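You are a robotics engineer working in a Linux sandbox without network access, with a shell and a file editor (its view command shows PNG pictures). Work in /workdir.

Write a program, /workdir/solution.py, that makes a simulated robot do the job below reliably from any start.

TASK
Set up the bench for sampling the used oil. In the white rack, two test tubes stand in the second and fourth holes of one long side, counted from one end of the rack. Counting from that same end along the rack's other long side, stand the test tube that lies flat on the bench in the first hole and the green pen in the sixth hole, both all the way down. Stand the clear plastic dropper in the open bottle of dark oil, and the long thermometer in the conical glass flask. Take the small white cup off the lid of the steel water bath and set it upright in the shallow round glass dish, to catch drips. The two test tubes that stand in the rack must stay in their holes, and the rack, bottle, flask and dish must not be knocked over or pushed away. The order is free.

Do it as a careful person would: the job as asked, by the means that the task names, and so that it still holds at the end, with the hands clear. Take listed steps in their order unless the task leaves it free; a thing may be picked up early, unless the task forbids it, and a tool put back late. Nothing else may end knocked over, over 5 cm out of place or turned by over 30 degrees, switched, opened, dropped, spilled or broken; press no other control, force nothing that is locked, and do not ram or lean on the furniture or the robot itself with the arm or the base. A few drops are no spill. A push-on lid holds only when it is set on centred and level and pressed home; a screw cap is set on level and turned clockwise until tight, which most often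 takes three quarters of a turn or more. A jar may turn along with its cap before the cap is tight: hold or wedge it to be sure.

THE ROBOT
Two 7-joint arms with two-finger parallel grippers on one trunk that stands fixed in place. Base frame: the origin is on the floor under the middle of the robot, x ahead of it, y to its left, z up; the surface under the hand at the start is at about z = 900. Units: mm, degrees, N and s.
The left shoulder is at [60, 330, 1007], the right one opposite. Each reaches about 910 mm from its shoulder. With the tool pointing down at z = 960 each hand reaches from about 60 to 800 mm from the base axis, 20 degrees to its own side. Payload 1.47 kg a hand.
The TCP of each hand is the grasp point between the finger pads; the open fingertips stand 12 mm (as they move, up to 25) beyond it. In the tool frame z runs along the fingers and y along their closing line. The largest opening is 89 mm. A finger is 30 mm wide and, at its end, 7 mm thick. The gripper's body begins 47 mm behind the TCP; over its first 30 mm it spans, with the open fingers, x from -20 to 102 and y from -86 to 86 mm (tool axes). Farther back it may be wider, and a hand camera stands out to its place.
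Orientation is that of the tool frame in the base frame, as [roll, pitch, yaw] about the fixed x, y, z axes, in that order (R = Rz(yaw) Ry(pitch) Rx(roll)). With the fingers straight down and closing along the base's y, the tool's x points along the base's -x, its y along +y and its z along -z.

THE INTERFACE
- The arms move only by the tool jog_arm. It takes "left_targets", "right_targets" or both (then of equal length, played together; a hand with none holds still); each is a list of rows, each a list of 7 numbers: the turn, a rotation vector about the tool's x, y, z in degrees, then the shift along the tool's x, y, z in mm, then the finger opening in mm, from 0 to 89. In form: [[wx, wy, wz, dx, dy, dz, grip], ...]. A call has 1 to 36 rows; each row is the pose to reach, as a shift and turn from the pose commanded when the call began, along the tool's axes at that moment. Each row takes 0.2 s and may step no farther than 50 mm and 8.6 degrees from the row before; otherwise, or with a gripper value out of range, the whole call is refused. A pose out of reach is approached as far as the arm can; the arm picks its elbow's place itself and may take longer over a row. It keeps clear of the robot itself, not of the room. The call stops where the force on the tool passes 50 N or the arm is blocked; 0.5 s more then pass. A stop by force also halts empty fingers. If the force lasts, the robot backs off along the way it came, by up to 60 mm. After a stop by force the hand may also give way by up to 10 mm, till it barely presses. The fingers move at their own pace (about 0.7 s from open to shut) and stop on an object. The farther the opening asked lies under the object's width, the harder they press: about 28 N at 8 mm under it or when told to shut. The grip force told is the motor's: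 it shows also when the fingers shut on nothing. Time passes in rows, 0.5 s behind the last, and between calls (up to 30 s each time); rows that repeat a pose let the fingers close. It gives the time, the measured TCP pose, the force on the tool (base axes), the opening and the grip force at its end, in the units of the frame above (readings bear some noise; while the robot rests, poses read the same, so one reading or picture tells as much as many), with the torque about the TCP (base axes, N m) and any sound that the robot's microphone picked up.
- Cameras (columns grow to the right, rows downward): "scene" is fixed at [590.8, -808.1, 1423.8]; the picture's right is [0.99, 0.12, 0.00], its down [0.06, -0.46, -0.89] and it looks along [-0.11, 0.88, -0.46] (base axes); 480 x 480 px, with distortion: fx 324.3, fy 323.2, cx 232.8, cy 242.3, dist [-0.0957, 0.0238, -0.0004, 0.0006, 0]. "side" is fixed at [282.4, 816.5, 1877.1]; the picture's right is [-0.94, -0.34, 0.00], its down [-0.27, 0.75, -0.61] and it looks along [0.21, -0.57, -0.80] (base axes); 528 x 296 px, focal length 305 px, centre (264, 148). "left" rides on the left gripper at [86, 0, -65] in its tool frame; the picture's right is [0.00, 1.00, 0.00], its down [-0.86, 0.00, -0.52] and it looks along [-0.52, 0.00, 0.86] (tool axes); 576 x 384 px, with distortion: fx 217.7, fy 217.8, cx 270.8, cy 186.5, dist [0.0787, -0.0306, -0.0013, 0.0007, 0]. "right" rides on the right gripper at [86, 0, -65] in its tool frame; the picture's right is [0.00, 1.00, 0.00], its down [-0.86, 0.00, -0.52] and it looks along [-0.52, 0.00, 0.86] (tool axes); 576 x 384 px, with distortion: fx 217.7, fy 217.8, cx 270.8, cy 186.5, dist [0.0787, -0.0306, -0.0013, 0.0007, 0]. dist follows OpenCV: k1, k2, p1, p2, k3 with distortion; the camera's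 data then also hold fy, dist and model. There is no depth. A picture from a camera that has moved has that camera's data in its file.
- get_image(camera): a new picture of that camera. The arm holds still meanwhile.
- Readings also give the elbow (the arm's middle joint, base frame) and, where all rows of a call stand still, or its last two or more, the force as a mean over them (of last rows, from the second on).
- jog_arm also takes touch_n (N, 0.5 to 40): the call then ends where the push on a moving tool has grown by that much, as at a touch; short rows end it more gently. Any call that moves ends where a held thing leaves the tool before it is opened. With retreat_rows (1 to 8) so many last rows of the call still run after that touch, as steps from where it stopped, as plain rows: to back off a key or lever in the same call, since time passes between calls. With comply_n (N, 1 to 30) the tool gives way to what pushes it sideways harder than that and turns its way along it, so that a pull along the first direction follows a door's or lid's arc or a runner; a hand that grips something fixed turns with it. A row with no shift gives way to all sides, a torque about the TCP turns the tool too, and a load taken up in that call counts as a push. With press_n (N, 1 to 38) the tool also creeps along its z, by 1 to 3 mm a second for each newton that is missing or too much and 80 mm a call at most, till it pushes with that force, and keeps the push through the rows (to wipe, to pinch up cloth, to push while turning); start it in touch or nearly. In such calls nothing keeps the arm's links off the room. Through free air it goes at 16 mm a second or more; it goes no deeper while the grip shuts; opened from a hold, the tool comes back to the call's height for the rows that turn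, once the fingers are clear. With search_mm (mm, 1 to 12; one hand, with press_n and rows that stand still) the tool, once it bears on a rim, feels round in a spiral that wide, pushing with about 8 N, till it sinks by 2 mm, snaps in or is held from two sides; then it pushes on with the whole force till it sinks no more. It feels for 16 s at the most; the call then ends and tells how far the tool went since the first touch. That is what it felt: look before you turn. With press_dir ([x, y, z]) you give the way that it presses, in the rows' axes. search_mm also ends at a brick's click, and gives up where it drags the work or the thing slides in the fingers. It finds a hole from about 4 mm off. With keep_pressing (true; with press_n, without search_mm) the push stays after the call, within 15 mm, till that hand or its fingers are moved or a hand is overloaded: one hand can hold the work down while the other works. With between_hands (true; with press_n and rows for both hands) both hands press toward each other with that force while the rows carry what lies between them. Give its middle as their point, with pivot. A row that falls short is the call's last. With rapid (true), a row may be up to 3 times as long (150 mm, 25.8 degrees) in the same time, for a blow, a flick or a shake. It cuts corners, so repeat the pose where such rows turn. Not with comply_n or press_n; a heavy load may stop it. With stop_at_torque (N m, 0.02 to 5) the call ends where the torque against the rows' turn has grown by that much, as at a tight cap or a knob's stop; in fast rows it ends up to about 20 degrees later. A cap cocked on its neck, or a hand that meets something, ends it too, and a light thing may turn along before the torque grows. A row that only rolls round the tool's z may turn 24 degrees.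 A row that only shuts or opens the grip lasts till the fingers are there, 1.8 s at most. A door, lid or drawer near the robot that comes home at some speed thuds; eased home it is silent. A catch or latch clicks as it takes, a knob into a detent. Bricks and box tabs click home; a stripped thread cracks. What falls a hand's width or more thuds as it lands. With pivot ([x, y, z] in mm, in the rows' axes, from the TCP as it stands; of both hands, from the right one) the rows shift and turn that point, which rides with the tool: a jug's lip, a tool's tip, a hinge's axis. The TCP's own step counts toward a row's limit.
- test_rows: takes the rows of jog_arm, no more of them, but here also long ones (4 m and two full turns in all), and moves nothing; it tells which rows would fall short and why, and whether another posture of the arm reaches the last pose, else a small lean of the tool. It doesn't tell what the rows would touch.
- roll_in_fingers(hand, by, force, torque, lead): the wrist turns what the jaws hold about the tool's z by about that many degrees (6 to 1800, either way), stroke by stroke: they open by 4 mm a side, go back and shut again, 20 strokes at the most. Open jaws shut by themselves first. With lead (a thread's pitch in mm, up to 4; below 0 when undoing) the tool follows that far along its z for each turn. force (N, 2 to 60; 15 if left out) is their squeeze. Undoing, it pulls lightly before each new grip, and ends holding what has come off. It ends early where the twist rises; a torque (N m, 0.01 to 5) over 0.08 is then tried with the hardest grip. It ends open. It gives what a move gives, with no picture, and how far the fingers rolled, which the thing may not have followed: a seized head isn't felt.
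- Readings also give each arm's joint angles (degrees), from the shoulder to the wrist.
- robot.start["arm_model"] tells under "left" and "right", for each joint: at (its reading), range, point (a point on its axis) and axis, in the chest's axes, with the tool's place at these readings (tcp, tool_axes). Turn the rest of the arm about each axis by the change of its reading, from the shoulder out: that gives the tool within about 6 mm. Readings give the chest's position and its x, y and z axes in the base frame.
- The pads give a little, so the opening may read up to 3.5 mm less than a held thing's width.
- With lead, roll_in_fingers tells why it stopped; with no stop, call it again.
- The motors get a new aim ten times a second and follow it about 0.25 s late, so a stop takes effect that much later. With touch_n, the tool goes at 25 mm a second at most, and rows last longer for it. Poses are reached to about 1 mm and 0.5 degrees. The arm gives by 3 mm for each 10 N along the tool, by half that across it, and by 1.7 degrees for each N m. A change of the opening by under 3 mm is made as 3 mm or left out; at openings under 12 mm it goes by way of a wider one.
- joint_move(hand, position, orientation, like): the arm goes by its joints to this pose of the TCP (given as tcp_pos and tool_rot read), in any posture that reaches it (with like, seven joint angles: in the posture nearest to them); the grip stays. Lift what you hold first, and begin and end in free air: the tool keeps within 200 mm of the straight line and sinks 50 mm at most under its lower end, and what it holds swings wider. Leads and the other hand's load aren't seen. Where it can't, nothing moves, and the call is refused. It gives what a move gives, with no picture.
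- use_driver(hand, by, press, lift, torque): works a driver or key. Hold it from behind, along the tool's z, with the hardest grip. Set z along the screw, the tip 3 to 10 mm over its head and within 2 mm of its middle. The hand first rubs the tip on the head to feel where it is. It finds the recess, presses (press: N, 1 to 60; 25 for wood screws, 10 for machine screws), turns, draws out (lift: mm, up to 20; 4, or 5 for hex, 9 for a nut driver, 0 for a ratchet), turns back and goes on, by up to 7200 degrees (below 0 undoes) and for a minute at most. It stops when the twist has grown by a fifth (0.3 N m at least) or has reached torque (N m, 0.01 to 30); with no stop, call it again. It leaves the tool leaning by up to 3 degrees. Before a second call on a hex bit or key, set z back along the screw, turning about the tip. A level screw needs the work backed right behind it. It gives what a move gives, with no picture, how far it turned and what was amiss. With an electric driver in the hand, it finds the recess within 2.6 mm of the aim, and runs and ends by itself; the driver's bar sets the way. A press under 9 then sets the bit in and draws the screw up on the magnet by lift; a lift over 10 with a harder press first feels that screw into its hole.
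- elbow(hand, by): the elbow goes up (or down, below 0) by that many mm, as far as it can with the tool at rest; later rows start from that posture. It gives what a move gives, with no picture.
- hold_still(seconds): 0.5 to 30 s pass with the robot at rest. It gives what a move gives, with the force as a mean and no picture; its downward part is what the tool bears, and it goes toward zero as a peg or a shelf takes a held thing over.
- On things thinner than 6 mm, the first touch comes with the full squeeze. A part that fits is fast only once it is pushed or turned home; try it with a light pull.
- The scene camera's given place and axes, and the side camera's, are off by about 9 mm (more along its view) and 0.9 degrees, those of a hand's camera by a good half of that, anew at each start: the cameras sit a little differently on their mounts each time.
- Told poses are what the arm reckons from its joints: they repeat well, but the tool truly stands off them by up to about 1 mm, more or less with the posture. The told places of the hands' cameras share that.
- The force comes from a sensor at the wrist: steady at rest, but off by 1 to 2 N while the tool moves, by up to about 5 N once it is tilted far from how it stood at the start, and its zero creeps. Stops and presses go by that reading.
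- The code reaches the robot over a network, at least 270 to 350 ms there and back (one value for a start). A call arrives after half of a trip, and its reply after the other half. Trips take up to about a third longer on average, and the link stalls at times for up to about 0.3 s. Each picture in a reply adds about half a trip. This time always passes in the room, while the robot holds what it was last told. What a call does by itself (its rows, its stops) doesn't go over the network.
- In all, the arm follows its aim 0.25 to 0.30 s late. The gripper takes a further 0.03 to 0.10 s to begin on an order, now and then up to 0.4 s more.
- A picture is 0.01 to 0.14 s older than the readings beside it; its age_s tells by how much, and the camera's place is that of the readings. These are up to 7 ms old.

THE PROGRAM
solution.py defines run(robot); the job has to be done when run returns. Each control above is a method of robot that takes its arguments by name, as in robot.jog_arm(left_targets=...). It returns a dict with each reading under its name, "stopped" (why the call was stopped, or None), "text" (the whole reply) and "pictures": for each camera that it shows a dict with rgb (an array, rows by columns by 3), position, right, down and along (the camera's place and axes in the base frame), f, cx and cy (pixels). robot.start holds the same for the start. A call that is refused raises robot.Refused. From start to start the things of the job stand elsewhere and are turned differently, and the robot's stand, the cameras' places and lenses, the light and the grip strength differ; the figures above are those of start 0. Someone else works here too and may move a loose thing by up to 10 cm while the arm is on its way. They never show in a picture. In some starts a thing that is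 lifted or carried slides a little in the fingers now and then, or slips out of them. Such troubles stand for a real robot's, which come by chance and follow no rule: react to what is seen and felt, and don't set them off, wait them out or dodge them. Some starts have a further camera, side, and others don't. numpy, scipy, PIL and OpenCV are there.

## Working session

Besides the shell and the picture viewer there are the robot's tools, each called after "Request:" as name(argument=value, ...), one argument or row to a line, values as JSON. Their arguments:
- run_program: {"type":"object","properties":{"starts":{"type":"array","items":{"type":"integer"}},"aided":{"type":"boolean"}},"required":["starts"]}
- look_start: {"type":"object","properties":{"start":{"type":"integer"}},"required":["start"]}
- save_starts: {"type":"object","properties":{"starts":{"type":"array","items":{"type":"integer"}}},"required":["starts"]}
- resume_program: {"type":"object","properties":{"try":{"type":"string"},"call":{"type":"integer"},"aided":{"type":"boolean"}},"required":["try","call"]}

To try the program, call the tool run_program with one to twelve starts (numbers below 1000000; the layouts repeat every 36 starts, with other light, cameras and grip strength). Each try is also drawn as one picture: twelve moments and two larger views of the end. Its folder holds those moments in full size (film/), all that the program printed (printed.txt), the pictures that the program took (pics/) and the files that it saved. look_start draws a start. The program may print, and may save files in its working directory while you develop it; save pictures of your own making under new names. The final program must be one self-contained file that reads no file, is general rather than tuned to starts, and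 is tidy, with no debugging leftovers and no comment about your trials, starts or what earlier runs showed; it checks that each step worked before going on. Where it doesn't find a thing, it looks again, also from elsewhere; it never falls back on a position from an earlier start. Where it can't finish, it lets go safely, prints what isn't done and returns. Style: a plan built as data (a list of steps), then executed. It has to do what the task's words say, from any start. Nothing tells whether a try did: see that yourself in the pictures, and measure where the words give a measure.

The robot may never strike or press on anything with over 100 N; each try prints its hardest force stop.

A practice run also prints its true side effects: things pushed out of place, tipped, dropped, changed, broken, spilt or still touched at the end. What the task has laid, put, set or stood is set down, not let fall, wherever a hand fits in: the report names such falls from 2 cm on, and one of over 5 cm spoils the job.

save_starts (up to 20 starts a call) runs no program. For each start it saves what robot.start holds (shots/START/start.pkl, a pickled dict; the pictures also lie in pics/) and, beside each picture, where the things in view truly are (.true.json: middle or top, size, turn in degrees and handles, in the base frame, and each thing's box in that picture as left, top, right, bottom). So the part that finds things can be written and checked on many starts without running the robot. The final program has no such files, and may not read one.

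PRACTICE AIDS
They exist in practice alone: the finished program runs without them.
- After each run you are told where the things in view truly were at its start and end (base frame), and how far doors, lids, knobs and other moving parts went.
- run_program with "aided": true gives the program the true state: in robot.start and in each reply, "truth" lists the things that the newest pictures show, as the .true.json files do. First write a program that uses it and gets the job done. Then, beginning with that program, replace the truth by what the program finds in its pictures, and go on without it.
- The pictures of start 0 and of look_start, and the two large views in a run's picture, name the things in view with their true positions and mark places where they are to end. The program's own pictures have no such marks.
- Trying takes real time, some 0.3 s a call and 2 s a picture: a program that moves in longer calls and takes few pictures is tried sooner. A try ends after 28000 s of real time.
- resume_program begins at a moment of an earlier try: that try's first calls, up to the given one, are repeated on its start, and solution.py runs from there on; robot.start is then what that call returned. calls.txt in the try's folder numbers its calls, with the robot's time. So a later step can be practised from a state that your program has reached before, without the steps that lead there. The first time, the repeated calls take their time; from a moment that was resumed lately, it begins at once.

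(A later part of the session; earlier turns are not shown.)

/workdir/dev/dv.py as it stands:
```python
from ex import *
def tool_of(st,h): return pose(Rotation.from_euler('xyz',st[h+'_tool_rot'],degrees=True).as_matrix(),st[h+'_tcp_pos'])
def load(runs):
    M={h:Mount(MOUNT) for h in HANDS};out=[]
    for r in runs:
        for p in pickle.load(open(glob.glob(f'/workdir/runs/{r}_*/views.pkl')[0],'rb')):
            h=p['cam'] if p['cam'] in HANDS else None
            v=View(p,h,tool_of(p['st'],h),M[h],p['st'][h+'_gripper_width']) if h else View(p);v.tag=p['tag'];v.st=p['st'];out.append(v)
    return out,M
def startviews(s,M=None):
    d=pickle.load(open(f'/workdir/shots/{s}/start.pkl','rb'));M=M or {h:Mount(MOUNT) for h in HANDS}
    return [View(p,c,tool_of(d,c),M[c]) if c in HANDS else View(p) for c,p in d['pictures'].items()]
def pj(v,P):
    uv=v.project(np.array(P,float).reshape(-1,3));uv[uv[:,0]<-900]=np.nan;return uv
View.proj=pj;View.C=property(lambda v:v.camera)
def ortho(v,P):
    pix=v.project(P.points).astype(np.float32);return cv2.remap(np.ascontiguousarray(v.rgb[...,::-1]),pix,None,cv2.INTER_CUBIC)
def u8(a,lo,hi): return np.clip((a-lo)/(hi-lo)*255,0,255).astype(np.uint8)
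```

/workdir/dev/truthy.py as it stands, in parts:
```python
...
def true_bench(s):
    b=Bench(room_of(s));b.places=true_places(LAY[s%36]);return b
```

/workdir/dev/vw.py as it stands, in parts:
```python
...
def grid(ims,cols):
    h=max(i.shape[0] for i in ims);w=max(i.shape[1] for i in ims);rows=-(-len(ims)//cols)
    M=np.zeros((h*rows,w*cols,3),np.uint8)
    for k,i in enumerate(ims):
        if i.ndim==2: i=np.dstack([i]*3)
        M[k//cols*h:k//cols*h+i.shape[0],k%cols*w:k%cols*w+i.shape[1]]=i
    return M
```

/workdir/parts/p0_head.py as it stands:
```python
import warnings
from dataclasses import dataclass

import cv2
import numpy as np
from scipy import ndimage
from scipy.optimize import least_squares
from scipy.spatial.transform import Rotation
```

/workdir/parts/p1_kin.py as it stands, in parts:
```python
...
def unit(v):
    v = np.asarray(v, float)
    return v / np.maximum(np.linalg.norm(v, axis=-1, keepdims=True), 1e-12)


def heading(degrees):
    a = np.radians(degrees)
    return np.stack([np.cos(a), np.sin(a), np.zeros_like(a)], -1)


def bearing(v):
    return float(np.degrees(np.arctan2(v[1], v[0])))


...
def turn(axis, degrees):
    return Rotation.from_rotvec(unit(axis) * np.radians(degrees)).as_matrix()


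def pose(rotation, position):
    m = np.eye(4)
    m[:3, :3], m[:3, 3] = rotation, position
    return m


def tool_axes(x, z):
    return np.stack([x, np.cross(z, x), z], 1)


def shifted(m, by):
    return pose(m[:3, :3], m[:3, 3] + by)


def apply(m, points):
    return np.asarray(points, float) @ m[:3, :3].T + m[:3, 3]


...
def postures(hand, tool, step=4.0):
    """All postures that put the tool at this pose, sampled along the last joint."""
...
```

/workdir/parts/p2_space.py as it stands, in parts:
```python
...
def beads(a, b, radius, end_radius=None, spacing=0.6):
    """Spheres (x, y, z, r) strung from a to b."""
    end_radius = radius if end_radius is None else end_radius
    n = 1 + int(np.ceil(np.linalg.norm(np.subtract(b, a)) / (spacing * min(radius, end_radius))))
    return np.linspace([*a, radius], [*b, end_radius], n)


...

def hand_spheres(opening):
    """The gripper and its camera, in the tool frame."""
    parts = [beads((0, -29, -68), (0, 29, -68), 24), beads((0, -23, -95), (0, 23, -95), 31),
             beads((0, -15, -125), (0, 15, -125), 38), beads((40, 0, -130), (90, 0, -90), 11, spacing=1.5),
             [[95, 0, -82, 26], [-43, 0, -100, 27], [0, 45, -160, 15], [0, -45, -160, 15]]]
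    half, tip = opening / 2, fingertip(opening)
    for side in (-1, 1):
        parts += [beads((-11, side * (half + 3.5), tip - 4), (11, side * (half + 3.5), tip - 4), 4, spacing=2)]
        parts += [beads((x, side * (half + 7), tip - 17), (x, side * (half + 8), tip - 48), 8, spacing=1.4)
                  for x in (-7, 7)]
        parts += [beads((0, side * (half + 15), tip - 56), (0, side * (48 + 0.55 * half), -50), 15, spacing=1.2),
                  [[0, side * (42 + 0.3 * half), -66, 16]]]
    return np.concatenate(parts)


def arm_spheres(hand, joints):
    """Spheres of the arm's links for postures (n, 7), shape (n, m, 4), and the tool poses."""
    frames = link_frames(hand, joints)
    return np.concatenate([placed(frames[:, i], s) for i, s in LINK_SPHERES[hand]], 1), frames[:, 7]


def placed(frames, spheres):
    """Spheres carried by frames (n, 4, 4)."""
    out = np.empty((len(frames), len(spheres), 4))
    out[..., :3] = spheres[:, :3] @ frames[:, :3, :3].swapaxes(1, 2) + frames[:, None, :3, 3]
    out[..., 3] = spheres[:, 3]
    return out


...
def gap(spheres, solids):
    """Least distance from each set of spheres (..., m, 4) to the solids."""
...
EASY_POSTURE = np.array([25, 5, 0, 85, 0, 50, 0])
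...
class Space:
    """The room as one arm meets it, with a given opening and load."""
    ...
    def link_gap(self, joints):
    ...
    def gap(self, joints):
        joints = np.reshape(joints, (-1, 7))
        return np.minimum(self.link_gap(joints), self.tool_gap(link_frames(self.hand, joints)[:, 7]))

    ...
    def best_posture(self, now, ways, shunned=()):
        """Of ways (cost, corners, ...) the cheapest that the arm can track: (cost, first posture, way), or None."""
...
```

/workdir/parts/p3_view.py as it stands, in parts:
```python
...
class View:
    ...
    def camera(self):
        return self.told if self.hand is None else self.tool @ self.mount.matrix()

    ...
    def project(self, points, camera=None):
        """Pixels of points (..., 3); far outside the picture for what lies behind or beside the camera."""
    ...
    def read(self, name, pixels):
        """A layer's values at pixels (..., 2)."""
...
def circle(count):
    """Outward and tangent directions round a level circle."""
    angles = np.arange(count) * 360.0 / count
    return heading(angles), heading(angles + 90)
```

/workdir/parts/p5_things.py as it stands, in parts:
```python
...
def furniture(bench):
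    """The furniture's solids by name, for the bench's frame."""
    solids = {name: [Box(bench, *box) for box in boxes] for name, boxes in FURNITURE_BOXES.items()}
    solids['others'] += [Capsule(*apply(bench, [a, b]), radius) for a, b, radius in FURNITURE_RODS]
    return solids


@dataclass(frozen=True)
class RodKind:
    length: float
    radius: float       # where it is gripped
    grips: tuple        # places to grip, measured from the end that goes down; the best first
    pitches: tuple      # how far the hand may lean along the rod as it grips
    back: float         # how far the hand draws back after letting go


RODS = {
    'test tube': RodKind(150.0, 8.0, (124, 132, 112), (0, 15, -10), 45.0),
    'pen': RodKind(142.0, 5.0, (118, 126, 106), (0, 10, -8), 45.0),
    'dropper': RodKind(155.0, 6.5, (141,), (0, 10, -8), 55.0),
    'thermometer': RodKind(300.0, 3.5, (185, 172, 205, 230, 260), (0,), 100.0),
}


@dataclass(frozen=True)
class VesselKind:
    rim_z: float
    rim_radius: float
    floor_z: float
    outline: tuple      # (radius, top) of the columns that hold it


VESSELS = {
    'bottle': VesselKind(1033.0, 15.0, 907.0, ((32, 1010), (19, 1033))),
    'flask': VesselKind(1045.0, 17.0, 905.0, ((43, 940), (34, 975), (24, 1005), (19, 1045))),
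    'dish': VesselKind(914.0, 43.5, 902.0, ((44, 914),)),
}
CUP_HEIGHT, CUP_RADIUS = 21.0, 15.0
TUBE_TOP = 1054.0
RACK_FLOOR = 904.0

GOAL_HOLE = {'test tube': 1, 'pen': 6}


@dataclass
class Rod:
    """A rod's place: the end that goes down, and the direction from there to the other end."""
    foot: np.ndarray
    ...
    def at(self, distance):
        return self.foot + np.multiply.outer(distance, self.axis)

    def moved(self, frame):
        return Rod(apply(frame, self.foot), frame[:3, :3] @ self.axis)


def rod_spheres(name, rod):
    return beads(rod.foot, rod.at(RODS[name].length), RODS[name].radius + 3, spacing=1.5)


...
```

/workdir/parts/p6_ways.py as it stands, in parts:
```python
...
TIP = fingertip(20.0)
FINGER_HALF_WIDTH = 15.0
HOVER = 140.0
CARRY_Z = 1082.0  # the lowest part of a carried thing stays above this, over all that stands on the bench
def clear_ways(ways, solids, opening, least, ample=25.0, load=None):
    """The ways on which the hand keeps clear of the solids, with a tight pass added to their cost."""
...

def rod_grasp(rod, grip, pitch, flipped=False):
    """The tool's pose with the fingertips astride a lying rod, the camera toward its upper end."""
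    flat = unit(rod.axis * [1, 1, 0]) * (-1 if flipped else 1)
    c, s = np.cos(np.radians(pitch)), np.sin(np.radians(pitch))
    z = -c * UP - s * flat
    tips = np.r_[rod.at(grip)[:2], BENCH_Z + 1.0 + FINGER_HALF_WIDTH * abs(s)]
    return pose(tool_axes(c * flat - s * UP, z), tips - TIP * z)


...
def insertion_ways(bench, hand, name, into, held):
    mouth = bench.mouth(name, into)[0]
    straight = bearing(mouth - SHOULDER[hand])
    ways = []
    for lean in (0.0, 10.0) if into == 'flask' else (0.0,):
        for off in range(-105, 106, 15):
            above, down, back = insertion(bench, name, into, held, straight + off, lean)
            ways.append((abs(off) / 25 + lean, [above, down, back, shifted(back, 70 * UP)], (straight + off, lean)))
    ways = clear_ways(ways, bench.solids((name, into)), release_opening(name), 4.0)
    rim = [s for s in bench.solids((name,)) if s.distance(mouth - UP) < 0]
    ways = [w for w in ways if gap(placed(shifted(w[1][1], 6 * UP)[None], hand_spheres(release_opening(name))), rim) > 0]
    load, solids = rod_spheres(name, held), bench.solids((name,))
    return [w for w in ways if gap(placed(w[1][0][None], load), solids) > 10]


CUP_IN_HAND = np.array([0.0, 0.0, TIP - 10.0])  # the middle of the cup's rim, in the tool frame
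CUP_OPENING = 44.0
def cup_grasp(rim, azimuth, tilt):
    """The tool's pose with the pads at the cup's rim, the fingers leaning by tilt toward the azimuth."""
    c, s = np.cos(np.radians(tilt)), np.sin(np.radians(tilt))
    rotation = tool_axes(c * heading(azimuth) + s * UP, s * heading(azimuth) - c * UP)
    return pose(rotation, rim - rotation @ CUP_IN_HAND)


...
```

View /workdir/dev/a.png

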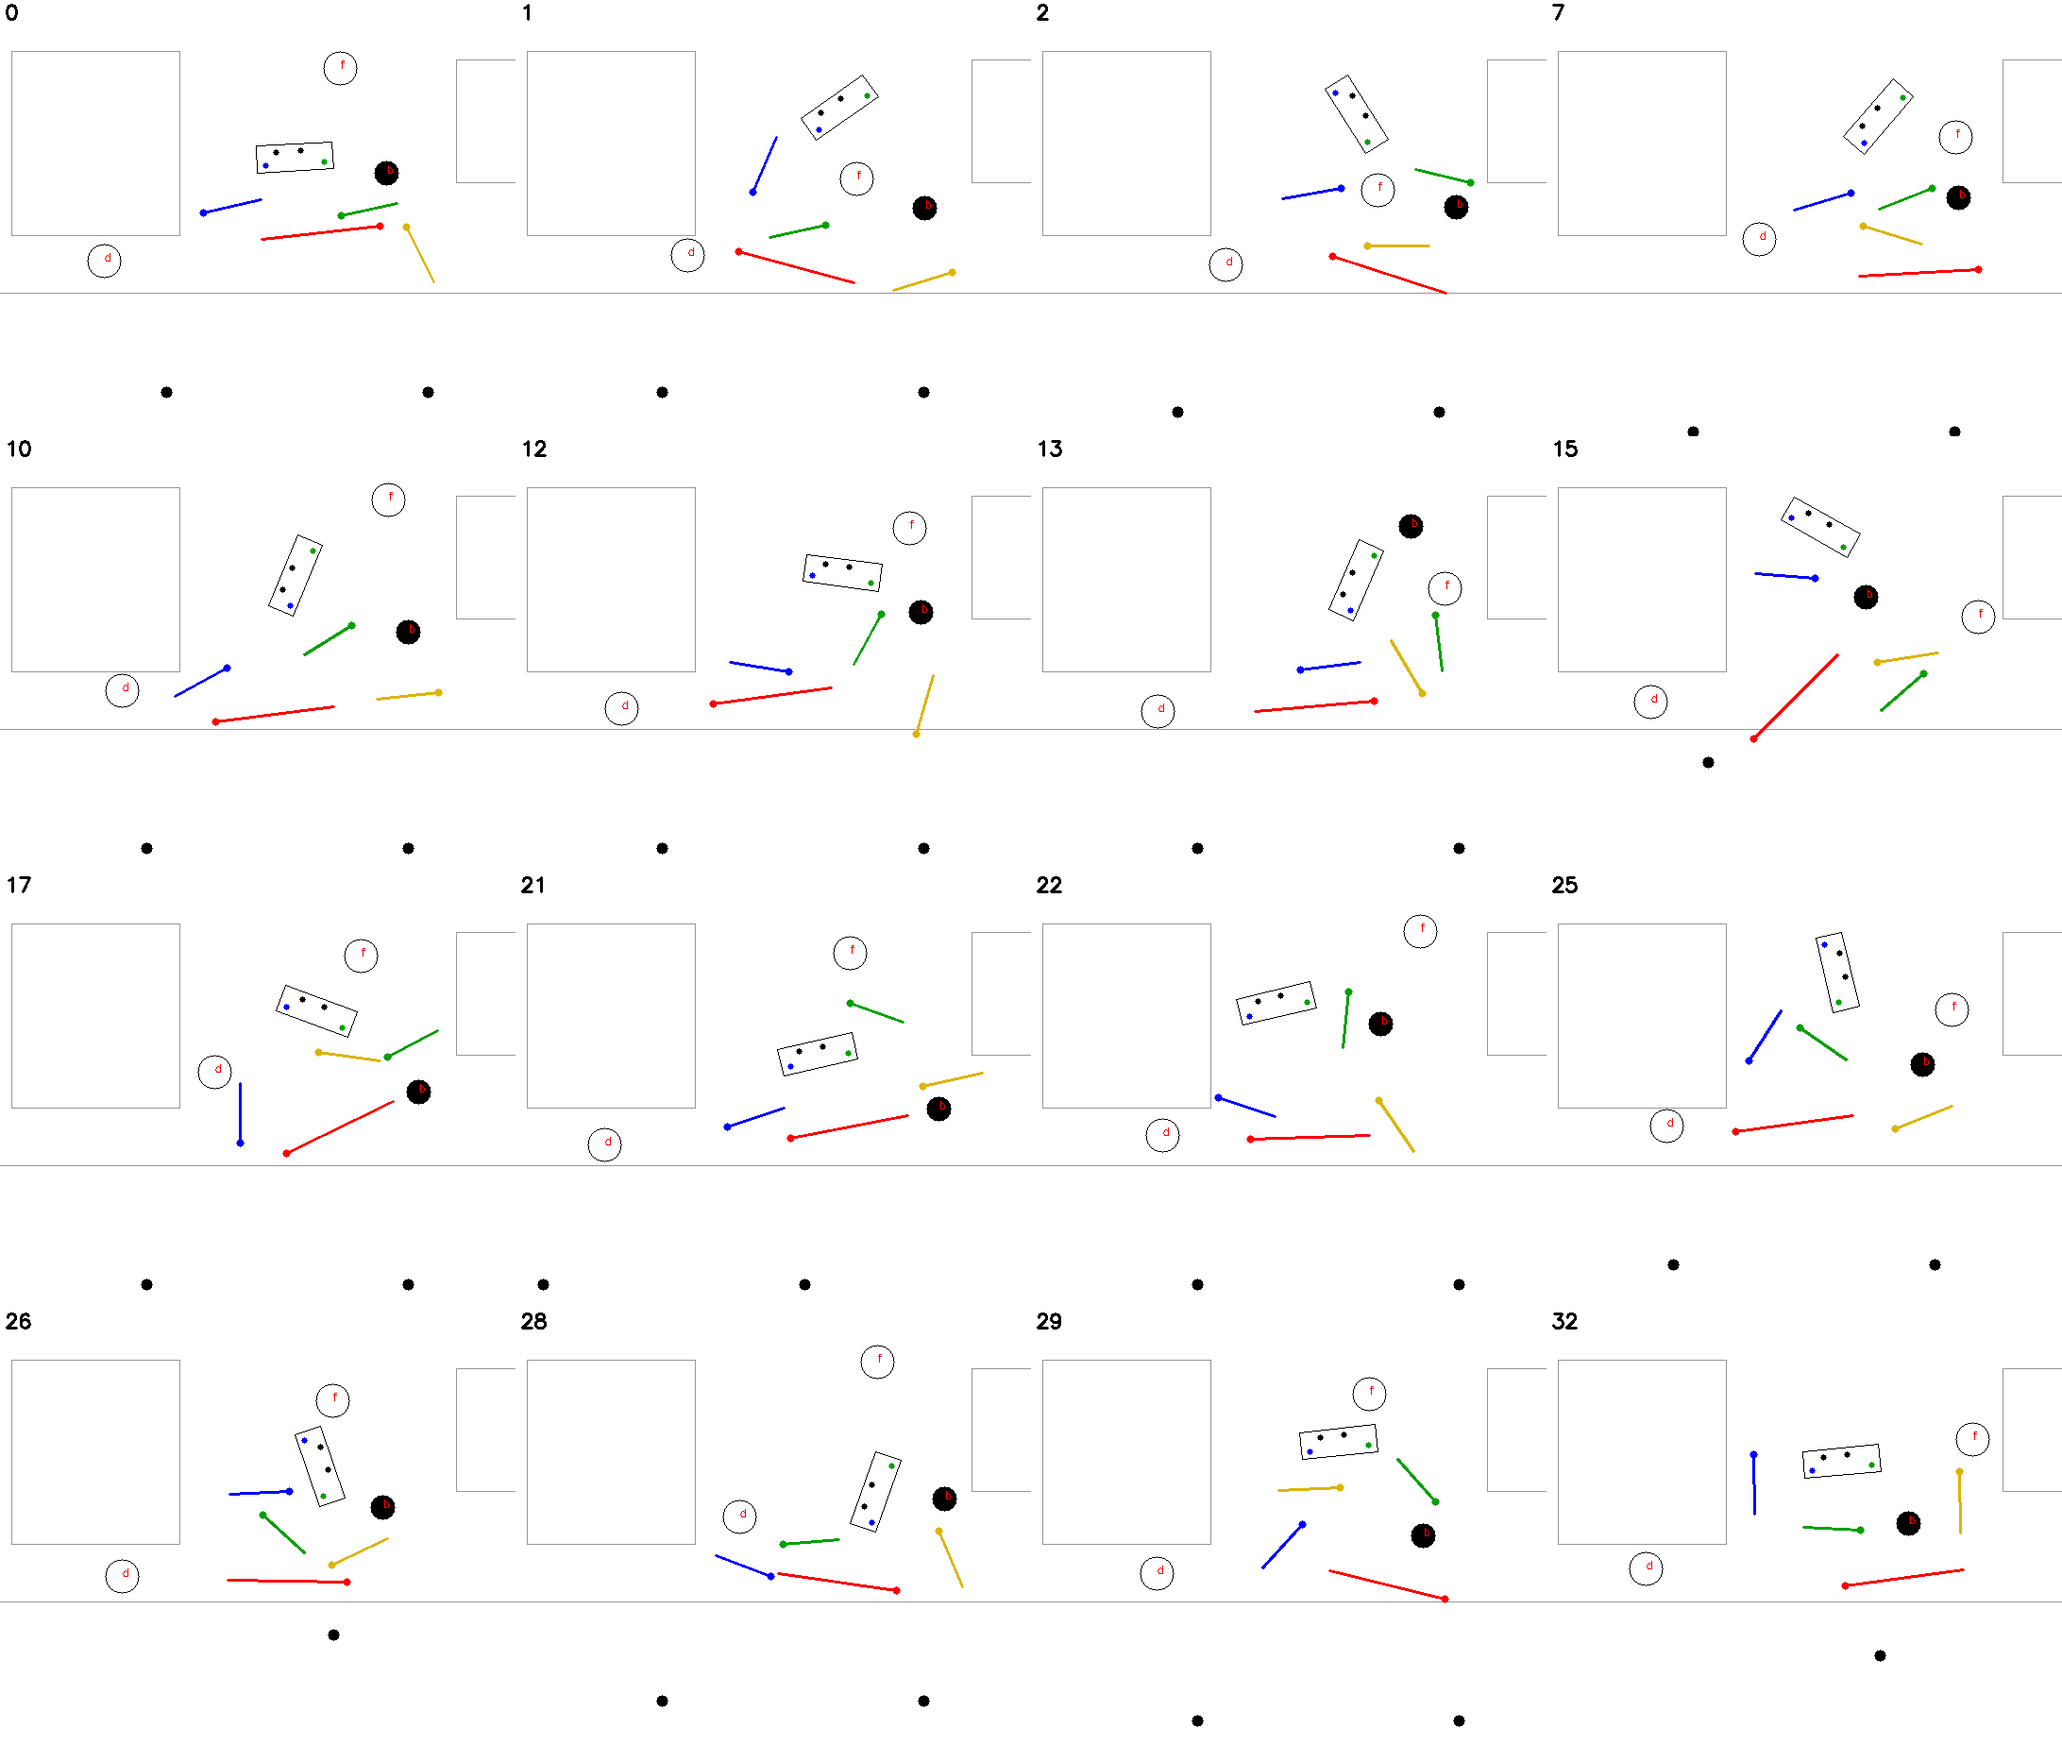

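```bash
cd /workdir/parts; python - <<'EOF'
s=open('p5_things.py').read()
a=s.index('@dataclass(frozen=True)\nclass RodKind');b=s.index('@dataclass(frozen=True)\nclass VesselKind')
s=s[:a]+'''@dataclass(frozen=True)
class RodKind:
    length: float
    radius: float       # where it is gripped
    grips: tuple        # places to grip, measured from the end that goes down; the best first
    pitches: tuple      # how far the hand may lean toward the upper end as it grips
    back: float         # how far the hand draws back after letting go


RODS = {
    'test tube': RodKind(150.0, 8.0, (122, 110), (0, 15, 30, -12, 45, 58), 45.0),
    'pen': RodKind(142.0, 5.0, (114, 104), (0, 12, 25, -10, 45, 58), 45.0),
    'dropper': RodKind(155.0, 6.5, (137,), (0, 12, 25, -10, 45), 55.0),
    'thermometer': RodKind(300.0, 3.5, (195, 175, 220, 255), (0, 10, -10), 100.0),
}


'''+s[b:]
open('p5_things.py','w').write(s)
s=open('p6_ways.py').read()
a=s.index('def rod_grasp(');b=s.index('CUP_IN_HAND =')
s=s[:a]+'''@dataclass(frozen=True)
class Grasp:
    """How a lying rod is taken: where, with what lean toward its upper end, and on which side the camera is."""
    grip: float
    pitch: float = 0.0
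    camera_at_foot: bool = False

    def tool(self, rod):
        flat = unit(rod.axis * [1, 1, 0])
        c, s = np.cos(np.radians(self.pitch)), np.sin(np.radians(self.pitch))
        z, x = -c * UP - s * flat, c * flat - s * UP
        tips = np.r_[rod.at(self.grip)[:2], BENCH_Z + 1.0 + FINGER_HALF_WIDTH * abs(s)]
        return pose(tool_axes(-x if self.camera_at_foot else x, z), tips - TIP * z)

    def held(self, rod):
        return rod.moved(np.linalg.inv(self.tool(rod)))


def lying(name, middle, direction):
    kind, axis = RODS[name], heading(float(direction))
    return Rod(np.r_[middle[:2], BENCH_Z + kind.radius] - axis * kind.length / 2, axis)


def standing_grasps(name):
    """Grasps from which a rod can be stood up, with their costs, the cheapest first."""
    kind = RODS[name]
    grasps = [(2.0 * k + abs(pitch) / 4 + (pitch < 0) * 3, Grasp(grip, pitch, pitch > 35))
              for k, grip in enumerate(kind.grips) for pitch in kind.pitches]
    if name == 'thermometer':
        grasps += [(6.0 + k, Grasp(grip, 0, True)) for k, grip in enumerate(kind.grips[2:])]
    return sorted(grasps, key=lambda g: g[0])


def shifting_grasps(name):
    """Grasps that serve to lay a rod down elsewhere."""
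    grasps = [(abs(part - 0.5) * 12 + abs(pitch) / 4, Grasp(part * RODS[name].length, pitch, side))
              for part in ((0.85, 0.75, 0.5, 0.35) if name == 'dropper' else (0.5, 0.3, 0.7, 0.18, 0.82))
              for pitch in ((0,) if name == 'thermometer' else (0, 20, -20)) for side in (False, True)]
    return sorted(grasps, key=lambda g: g[0])


def grasp_opening(name):
    return 2 * RODS[name].radius + 20.0


def release_opening(name):
    return 2 * RODS[name].radius + (30.0 if name == 'thermometer' else 13.0)


def grasp_ways(bench, name, rod, grasp):
    """Ways down to a lying rod."""
    tool = grasp.tool(rod)
    ways = [(cost, [shifted(tool, rise * UP), tool], grasp) for cost, rise in ((0.0, HOVER), (3.0, HOVER - 45))]
    if gap(placed(tool[None], hand_spheres(0.0)[:HAND_BODY]), bench.furniture['bench']) < 8:
        return []
    return clear_ways(ways, bench.solids((name, 'bench')), grasp_opening(name), 3.0, 15.0)


def upright(held, azimuth, lean=0.0):
    """The tool's rotation that stands a held rod up, the fingers toward the azimuth, and the rod's direction."""
    ahead = heading(float(azimuth))
    axis = UP * np.cos(np.radians(lean)) - ahead * np.sin(np.radians(lean))
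    ahead = unit(ahead - axis * (ahead @ axis))
    fingers = unit(UP - held.axis * held.axis[2])
    return tool_axes(axis, ahead) @ tool_axes(held.axis, fingers).T, axis


def insertion(bench, name, into, held, azimuth, lean):
    """The tool's poses above the mouth, as far down as rod and rim allow, and drawn back; and the fall left."""
    mouth, floor = bench.mouth(name, into)
    rotation, axis = upright(held, azimuth, lean)
    above, down = (pose(rotation, mouth + axis * (z - mouth[2]) / axis[2] - rotation @ held.foot)
                   for z in (CARRY_Z, floor))
    corners = apply(down, [[x, 0, TIP] for x in (-FINGER_HALF_WIDTH, FINGER_HALF_WIDTH)])
    fall = max(mouth[2] + 3.0 - corners[:, 2].min(), 0.0)
    down = shifted(down, fall * axis)
    away = unit(heading(float(azimuth)) * [1, 1, 0] + UP * min(rotation[2, 2], 0.0))
    return above, down, shifted(down, -RODS[name].back * away), fall


def insertion_ways(bench, hand, name, into, held):
    mouth = bench.mouth(name, into)[0]
    straight = bearing(mouth - SHOULDER[hand])
    ways = []
    for lean in (0.0, 10.0) if into == 'flask' else (0.0,):
        for off in range(-108, 109, 12):
            above, down, back, fall = insertion(bench, name, into, held, straight + off, lean)
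            if fall < 12:
                corners = [above, down, back, shifted(back, 60 * UP)]
                ways.append((abs(off) / 25 + lean / 2 + fall / 2, corners, (straight + off, lean)))
    hand_shape, load = hand_spheres(release_opening(name)), rod_spheres(name, held)
    solids = bench.solids((name,))
    ways = [way for way in ways if gap(placed(way[1][1][None], hand_shape[:HAND_BODY]), solids) > 4
            and gap(placed(way[1][0][None], load), solids) > 10]
    return clear_ways(ways, bench.solids((name, into)), release_opening(name), 4.0, 20.0)


'''+s[b:]
s=s.replace('HOVER = 140.0','HOVER = 165.0')
open('p6_ways.py','w').write(s)
s=open('p2_space.py').read()
s=s.replace('''def hand_spheres(opening):
    """The gripper and its camera, in the tool frame."""
    parts = [beads((0, -29, -68), (0, 29, -68), 24), beads((0, -23, -95), (0, 23, -95), 31),
             beads((0, -15, -125), (0, 15, -125), 38), beads((40, 0, -130), (90, 0, -90), 11, spacing=1.5),
             [[95, 0, -82, 26], [-43, 0, -100, 27], [0, 45, -160, 15], [0, -45, -160, 15]]]
''','''BODY_SPHERES = np.concatenate([
    beads((0, -29, -68), (0, 29, -68), 24), beads((0, -23, -95), (0, 23, -95), 31),
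    beads((0, -15, -125), (0, 15, -125), 38), beads((40, 0, -130), (90, 0, -90), 11, spacing=1.5),
    [[95, 0, -82, 26], [-43, 0, -100, 27], [0, 45, -160, 15], [0, -45, -160, 15]]])


@lru_cache(maxsize=None)
def hand_spheres(opening):
    """The gripper with its camera and fingers, in the tool frame."""
    parts = [BODY_SPHERES]
''')
open('p2_space.py','w').write(s)
s=open('p6_ways.py').read()
s=s.replace('hand_spheres(0.0)[:HAND_BODY]','BODY_SPHERES').replace('hand_shape[:HAND_BODY]','BODY_SPHERES').replace('''    hand_shape, load = hand_spheres(release_opening(name)), rod_spheres(name, held)
    solids = bench.solids((name,))
''','''    load, solids = rod_spheres(name, held), bench.solids((name,))
''')
open('p6_ways.py','w').write(s)
s=open('p0_head.py').read().replace('from dataclasses import dataclass\n','from dataclasses import dataclass\nfrom functools import lru_cache\n');open('p0_head.py','w').write(s)
EOF
cd ../dev; cat > t14.py <<'EOF'
from truthy import *
def arm(h,q):
    l,t=arm_spheres(h,np.array(q,float)[None]);return np.concatenate([l[0],placed(t,hand_spheres(89))[0]])
PARK=[-80,-30,0,95,0,110,0]
for s in eval(sys.argv[1]):
    if s==11: continue
    b=true_bench(s);out=[];t0=time.time()
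    for name,into in(('test tube','rack'),('pen','rack'),('dropper','bottle'),('thermometer','flask')):
        rod=b.places[name];best=None;bi=None;bs=None
        sp={h:Space(h,b.solids((name,)),arm(OTHER[h],PARK),30) for h in HANDS}
        for c,G in standing_grasps(name):
            if best and c+12>best[0]: break
            W=grasp_ways(b,name,rod,G)
            for h in HANDS:
                g=sp[h].best_posture(EASY_POSTURE,W)
                i=sp[h].best_posture(EASY_POSTURE,insertion_ways(b,h,name,into,G.held(rod)))
                if i and (bi is None or c+i[0]<bi[0]): bi=(c+i[0],h[0],G.grip,G.pitch)
                if g and i and (best is None or c+g[0]+i[0]<best[0]): best=(c+g[0]+i[0],h[0],G.grip,G.pitch)
        if not best:
            bs=''.join(h[0] for h in HANDS if any(sp[h].best_posture(EASY_POSTURE,grasp_ways(b,name,rod,G)) for c,G in shifting_grasps(name)))
        out.append(name[:4]+(' %2d %s %d %3d'%best if best else ' RELAY[%s] '%bs+('%2d %s %d %3d'%bi if bi else 'NONE')));del b.places[name];b.stood[name]=into
    print(s,' | '.join(out),round(time.time()-t0),flush=True)
EOF
export OMP_NUM_THREADS=1; (python t14.py "range(0,18)" > o1.txt 2>&1 &  python t14.py "range(18,36)" > o2.txt 2>&1; wait); cat o1.txt o2.txt
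```

```text
0 test RELAY[lr] 12 r 122   0 | pen 17 l 114  25 | drop 20 r 137   0 | ther 17 r 195  10 11
1 test 23 r 122  15 | pen 28 r 114  25 | drop 25 r 137  25 | ther 10 l 195   0 9
2 test 60 r 122 -12 | pen RELAY[r] 12 l 114  12 | drop 19 r 137   0 | ther 11 l 195   0 7
3 test 22 r 122   0 | pen 18 r 114   0 | drop 20 r 137   0 | ther 17 r 195  10 8
4 test 20 r 122   0 | pen 16 r 114   0 | drop 24 r 137   0 | ther 17 r 195  10 10
5 test 21 r 110   0 | pen 35 r 104   0 | drop RELAY[r] 11 l 137  12 | ther 14 r 195  10 10
6 test 24 l 122   0 | pen 14 r 114   0 | drop 15 l 137  12 | ther 13 r 195   0 5
7 test 20 r 122  30 | pen RELAY[r] 14 r 114  25 | drop 16 r 137   0 | ther 14 r 195  10 6
8 test RELAY[l] 10 r 122   0 | pen 13 r 114   0 | drop 31 r 137 -10 | ther 12 r 195  10 8
9 test 15 l 122   0 | pen 26 r 114   0 | drop 23 r 137  12 | ther 16 r 220  10 12
10 test 16 r 122  15 | pen 20 r 104  25 | drop 19 r 137   0 | ther 22 r 195   0 11
12 test 14 r 122   0 | pen 14 r 114   0 | drop 27 r 137   0 | ther 21 r 255   0 9
13 test 13 l 122   0 | pen RELAY[r] 10 r 114  25 | drop 29 r 137  25 | ther 14 r 195   0 5
14 test 15 l 122  15 | pen 24 r 104  45 | drop 28 r 137   0 | ther 24 r 255  10 17
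15 test 32 l 122   0 | pen 34 l 114  12 | drop 22 l 137  25 | ther 30 l 175   0 18
16 test 28 l 122   0 | pen 15 l 114   0 | drop 16 l 137  12 | ther 20 l 195   0 11
17 test 18 r 110   0 | pen 15 r 114   0 | drop RELAY[r] 11 l 137  12 | ther 18 r 220  10 15
18 test 17 l 122  15 | pen RELAY[r]  8 r 114   0 | drop 19 r 137   0 | ther 18 r 220  10 12
19 test 28 r 110  30 | pen 15 l 114  12 | drop 26 r 137   0 | ther 17 r 255   0 9
20 test 17 r 122   0 | pen 12 l 114   0 | drop 37 l 137 -10 | ther 16 l 195   0 6
21 test 18 r 122   0 | pen RELAY[] 13 r 114   0 | drop 35 r 137  45 | ther 21 r 220  10 13
22 test RELAY[lr] 12 l 122   0 | pen RELAY[lr]  8 r 114  12 | drop 13 r 137  12 | ther 30 r 195  10 12
23 test 23 l 122   0 | pen 12 r 114   0 | drop RELAY[lr] 11 l 137  12 | ther 28 r 255  10 10
24 test 14 l 122   0 | pen 19 r 114   0 | drop 19 r 137   0 | ther 20 r 195  10 9
25 test RELAY[l] 40 l 110  15 | pen 34 r 104   0 | drop 20 r 137   0 | ther 18 r 195   0 13
26 test 33 r 122   0 | pen 25 r 114  25 | drop 53 r 137  12 | ther 63 r 195  10 21
27 test RELAY[] 11 r 122   0 | pen 16 r 114   0 | drop 17 r 137   0 | ther 17 r 195  10 11
28 test 20 l 122   0 | pen 24 r 114  25 | drop RELAY[r] 18 r 137  25 | ther 28 r 195  10 22
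29 test 13 l 122   0 | pen 16 r 114   0 | drop 31 r 137  12 | ther 23 r 195  10 15
30 test RELAY[lr]  6 r 122  15 | pen 45 r 114 -10 | drop 25 r 137 -10 | ther 13 r 195   0 10
31 test 13 r 122   0 | pen 16 r 114   0 | drop 17 r 137   0 | ther 19 r 255   0 9
32 test RELAY[] 13 r 122   0 | pen 38 r 104   0 | drop RELAY[r] 18 r 137   0 | ther 42 r 255  10 25
33 test 23 r 122   0 | pen 14 r 114   0 | drop 17 r 137   0 | ther 23 r 220  10 14
34 test 19 l 122  15 | pen 12 r 114   0 | drop 25 l 137  25 | ther 15 r 195   0 13
35 test 16 r 122   0 | pen 16 r 114   0 | drop 18 r 137  12 | ther 27 r 220   0 14
```

```bash
cd /workdir/dev; cat > t16.py <<'EOF'
from truthy import *
for s,name in((21,'pen'),(27,'test tube'),(32,'test tube'),(8,'test tube'),(25,'test tube')):
    b=true_bench(s);rod=b.places[name];R=np.linalg.inv(b.frame)
    print(s,name,'room',apply(R,rod.foot).round(),apply(R,rod.at(150)).round(),'dist',[np.linalg.norm((rod.at(75)-SHOULDER[h])[:2]).round() for h in HANDS],len([1 for c,G in shifting_grasps(name) if grasp_ways(b,name,rod,G)]))
for s in(26,32,21):
    b=true_bench(s);print(s,[(h,np.linalg.norm(b.places['cup']-SHOULDER[h]).round(),apply(np.linalg.inv(b.frame),SHOULDER[h]).round()) for h in HANDS])
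L,M=load(['004','005']);m=pickle.load(open('m0.pkl','rb'))
for h in M: M[h].change=m[h]
ims=[]
for i in(38,39):
    v=L[i];im=big(v,3);S=placed(tool_of(v.st,'right')[None],hand_spheres(30))[0]
    for x in S:
        p=v.project(x[None,:3])[0];r=x[3]*v.focal[0]/((x[:3]-v.eye)@v.camera[:3,2])
        cv2.circle(im,tuple(((p+.5)*3).astype(int)),int(r*3),(0,0,255),1)
    c=v.project(S[:,:3]).mean(0)*3;ims.append(im[max(0,int(c[1]-380)):int(c[1]+380),max(0,int(c[0]-380)):int(c[0]+380)])
cv2.imwrite('a.png',grid(ims,2))
EOF
python t16.py
```

```text
21 pen room [ 673. -227.  905.] [722. -85. 905.] dist [np.float64(1082.0), np.float64(709.0)] 24
27 test tube room [657. 211. 908.] [801. 167. 908.] dist [np.float64(711.0), np.float64(789.0)] 18
32 test tube room [532. 224. 908.] [682. 227. 908.] dist [np.float64(910.0), np.float64(534.0)] 0
8 test tube room [622. 257. 908.] [602. 109. 908.] dist [np.float64(633.0), np.float64(759.0)] 7
25 test tube room [701. 157. 908.] [575. 239. 908.] dist [np.float64(622.0), np.float64(718.0)] 25
26 [('left', np.float64(890.0), array([-240.,  375., 1007.])), ('right', np.float64(873.0), array([ 226.,  -91., 1007.]))]
32 [('left', np.float64(936.0), array([-291.,  376., 1007.])), ('right', np.float64(893.0), array([ 176.,  -91., 1007.]))]
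21 [('left', np.float64(594.0), array([  11.,  680., 1007.])), ('right', np.float64(892.0), array([  11.,   20., 1007.]))]
```

View /workdir/dev/a.png

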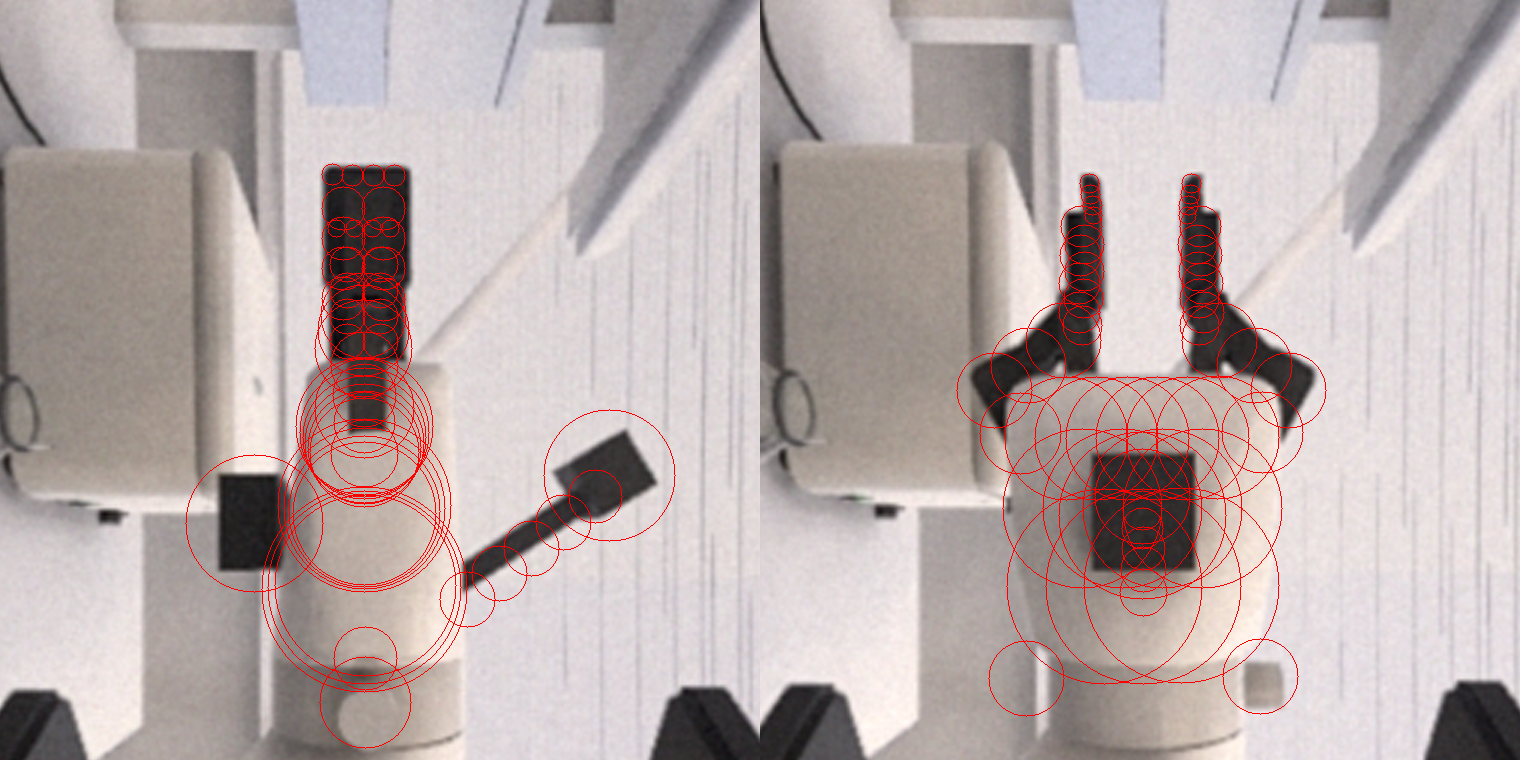

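```bash
cd /workdir/dev; cat > t17.py <<'EOF'
from truthy import *
print({tuple(np.round(pickle.load(open(f'/workdir/shots/{s}/start.pkl','rb'))['chest position'])) for s in LAY})
for s in(26,32):
  b=true_bench(s);rim=b.places['cup'];S=b.solids(('cup',));R=np.linalg.inv(b.frame)
  for h in HANDS:
    sp=Space(h,S,np.array([[0,0,-1000,1.]]),40);res=[];a0=bearing(rim-SHOULDER[h])
    for az in a0+np.arange(-60,61,6):
      for tilt in range(40,111,5):
        for roll in(0,180,20,-20,90,-90):
          T=cup_grasp(rim-4*UP,az,tilt);T=T@pose(turn(UP,roll),[0,0,-4]);q=postures(h,T,3)
          if not len(q): continue
          g=sp.link_gap(q);tg=gap(placed(T[None],hand_spheres(40)),S)[0];res.append((min(g.max(),tg+8),g.max(),tg,az-a0,tilt,roll))
    res.sort(reverse=True);print(s,h,len(res));print(np.array(res[:5]).round())
EOF
python t17.py
```

```text
{(np.float64(-0.0), np.float64(-0.0), np.float64(1007.0))}
26 left 684
[[  3.  55.  -5. -18.  70.  20.]
 [  3.  55.  -5. -24.  70. -20.]
 [  3.  55.  -5. -24.  70.  20.]
 [  3.  55.  -5. -18.  70. -20.]
 [  2.  55.  -6.  12.  65. -20.]]
26 right 870
[[  5.  53.  -3. -18.  60. -20.]
 [  5.  47.  -3. -12.  60. -20.]
 [  4.  49.  -4. -24.  65. -20.]
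 [  4.  40.  -4. -18.  65. -20.]
 [  3.  47.  -5. -12.  60.   0.]]
32 left 0
[]
32 right 648
[[  3.  29.  -5. -12.  65. -20.]
 [  1.  21.  -7.  -6.  65. -20.]
 [  1.  25.  -7. -18.  70. -20.]
 [ -2.  13. -10. -12.  70. -20.]
 [ -4.  17. -12.   0.  65.   0.]]
```

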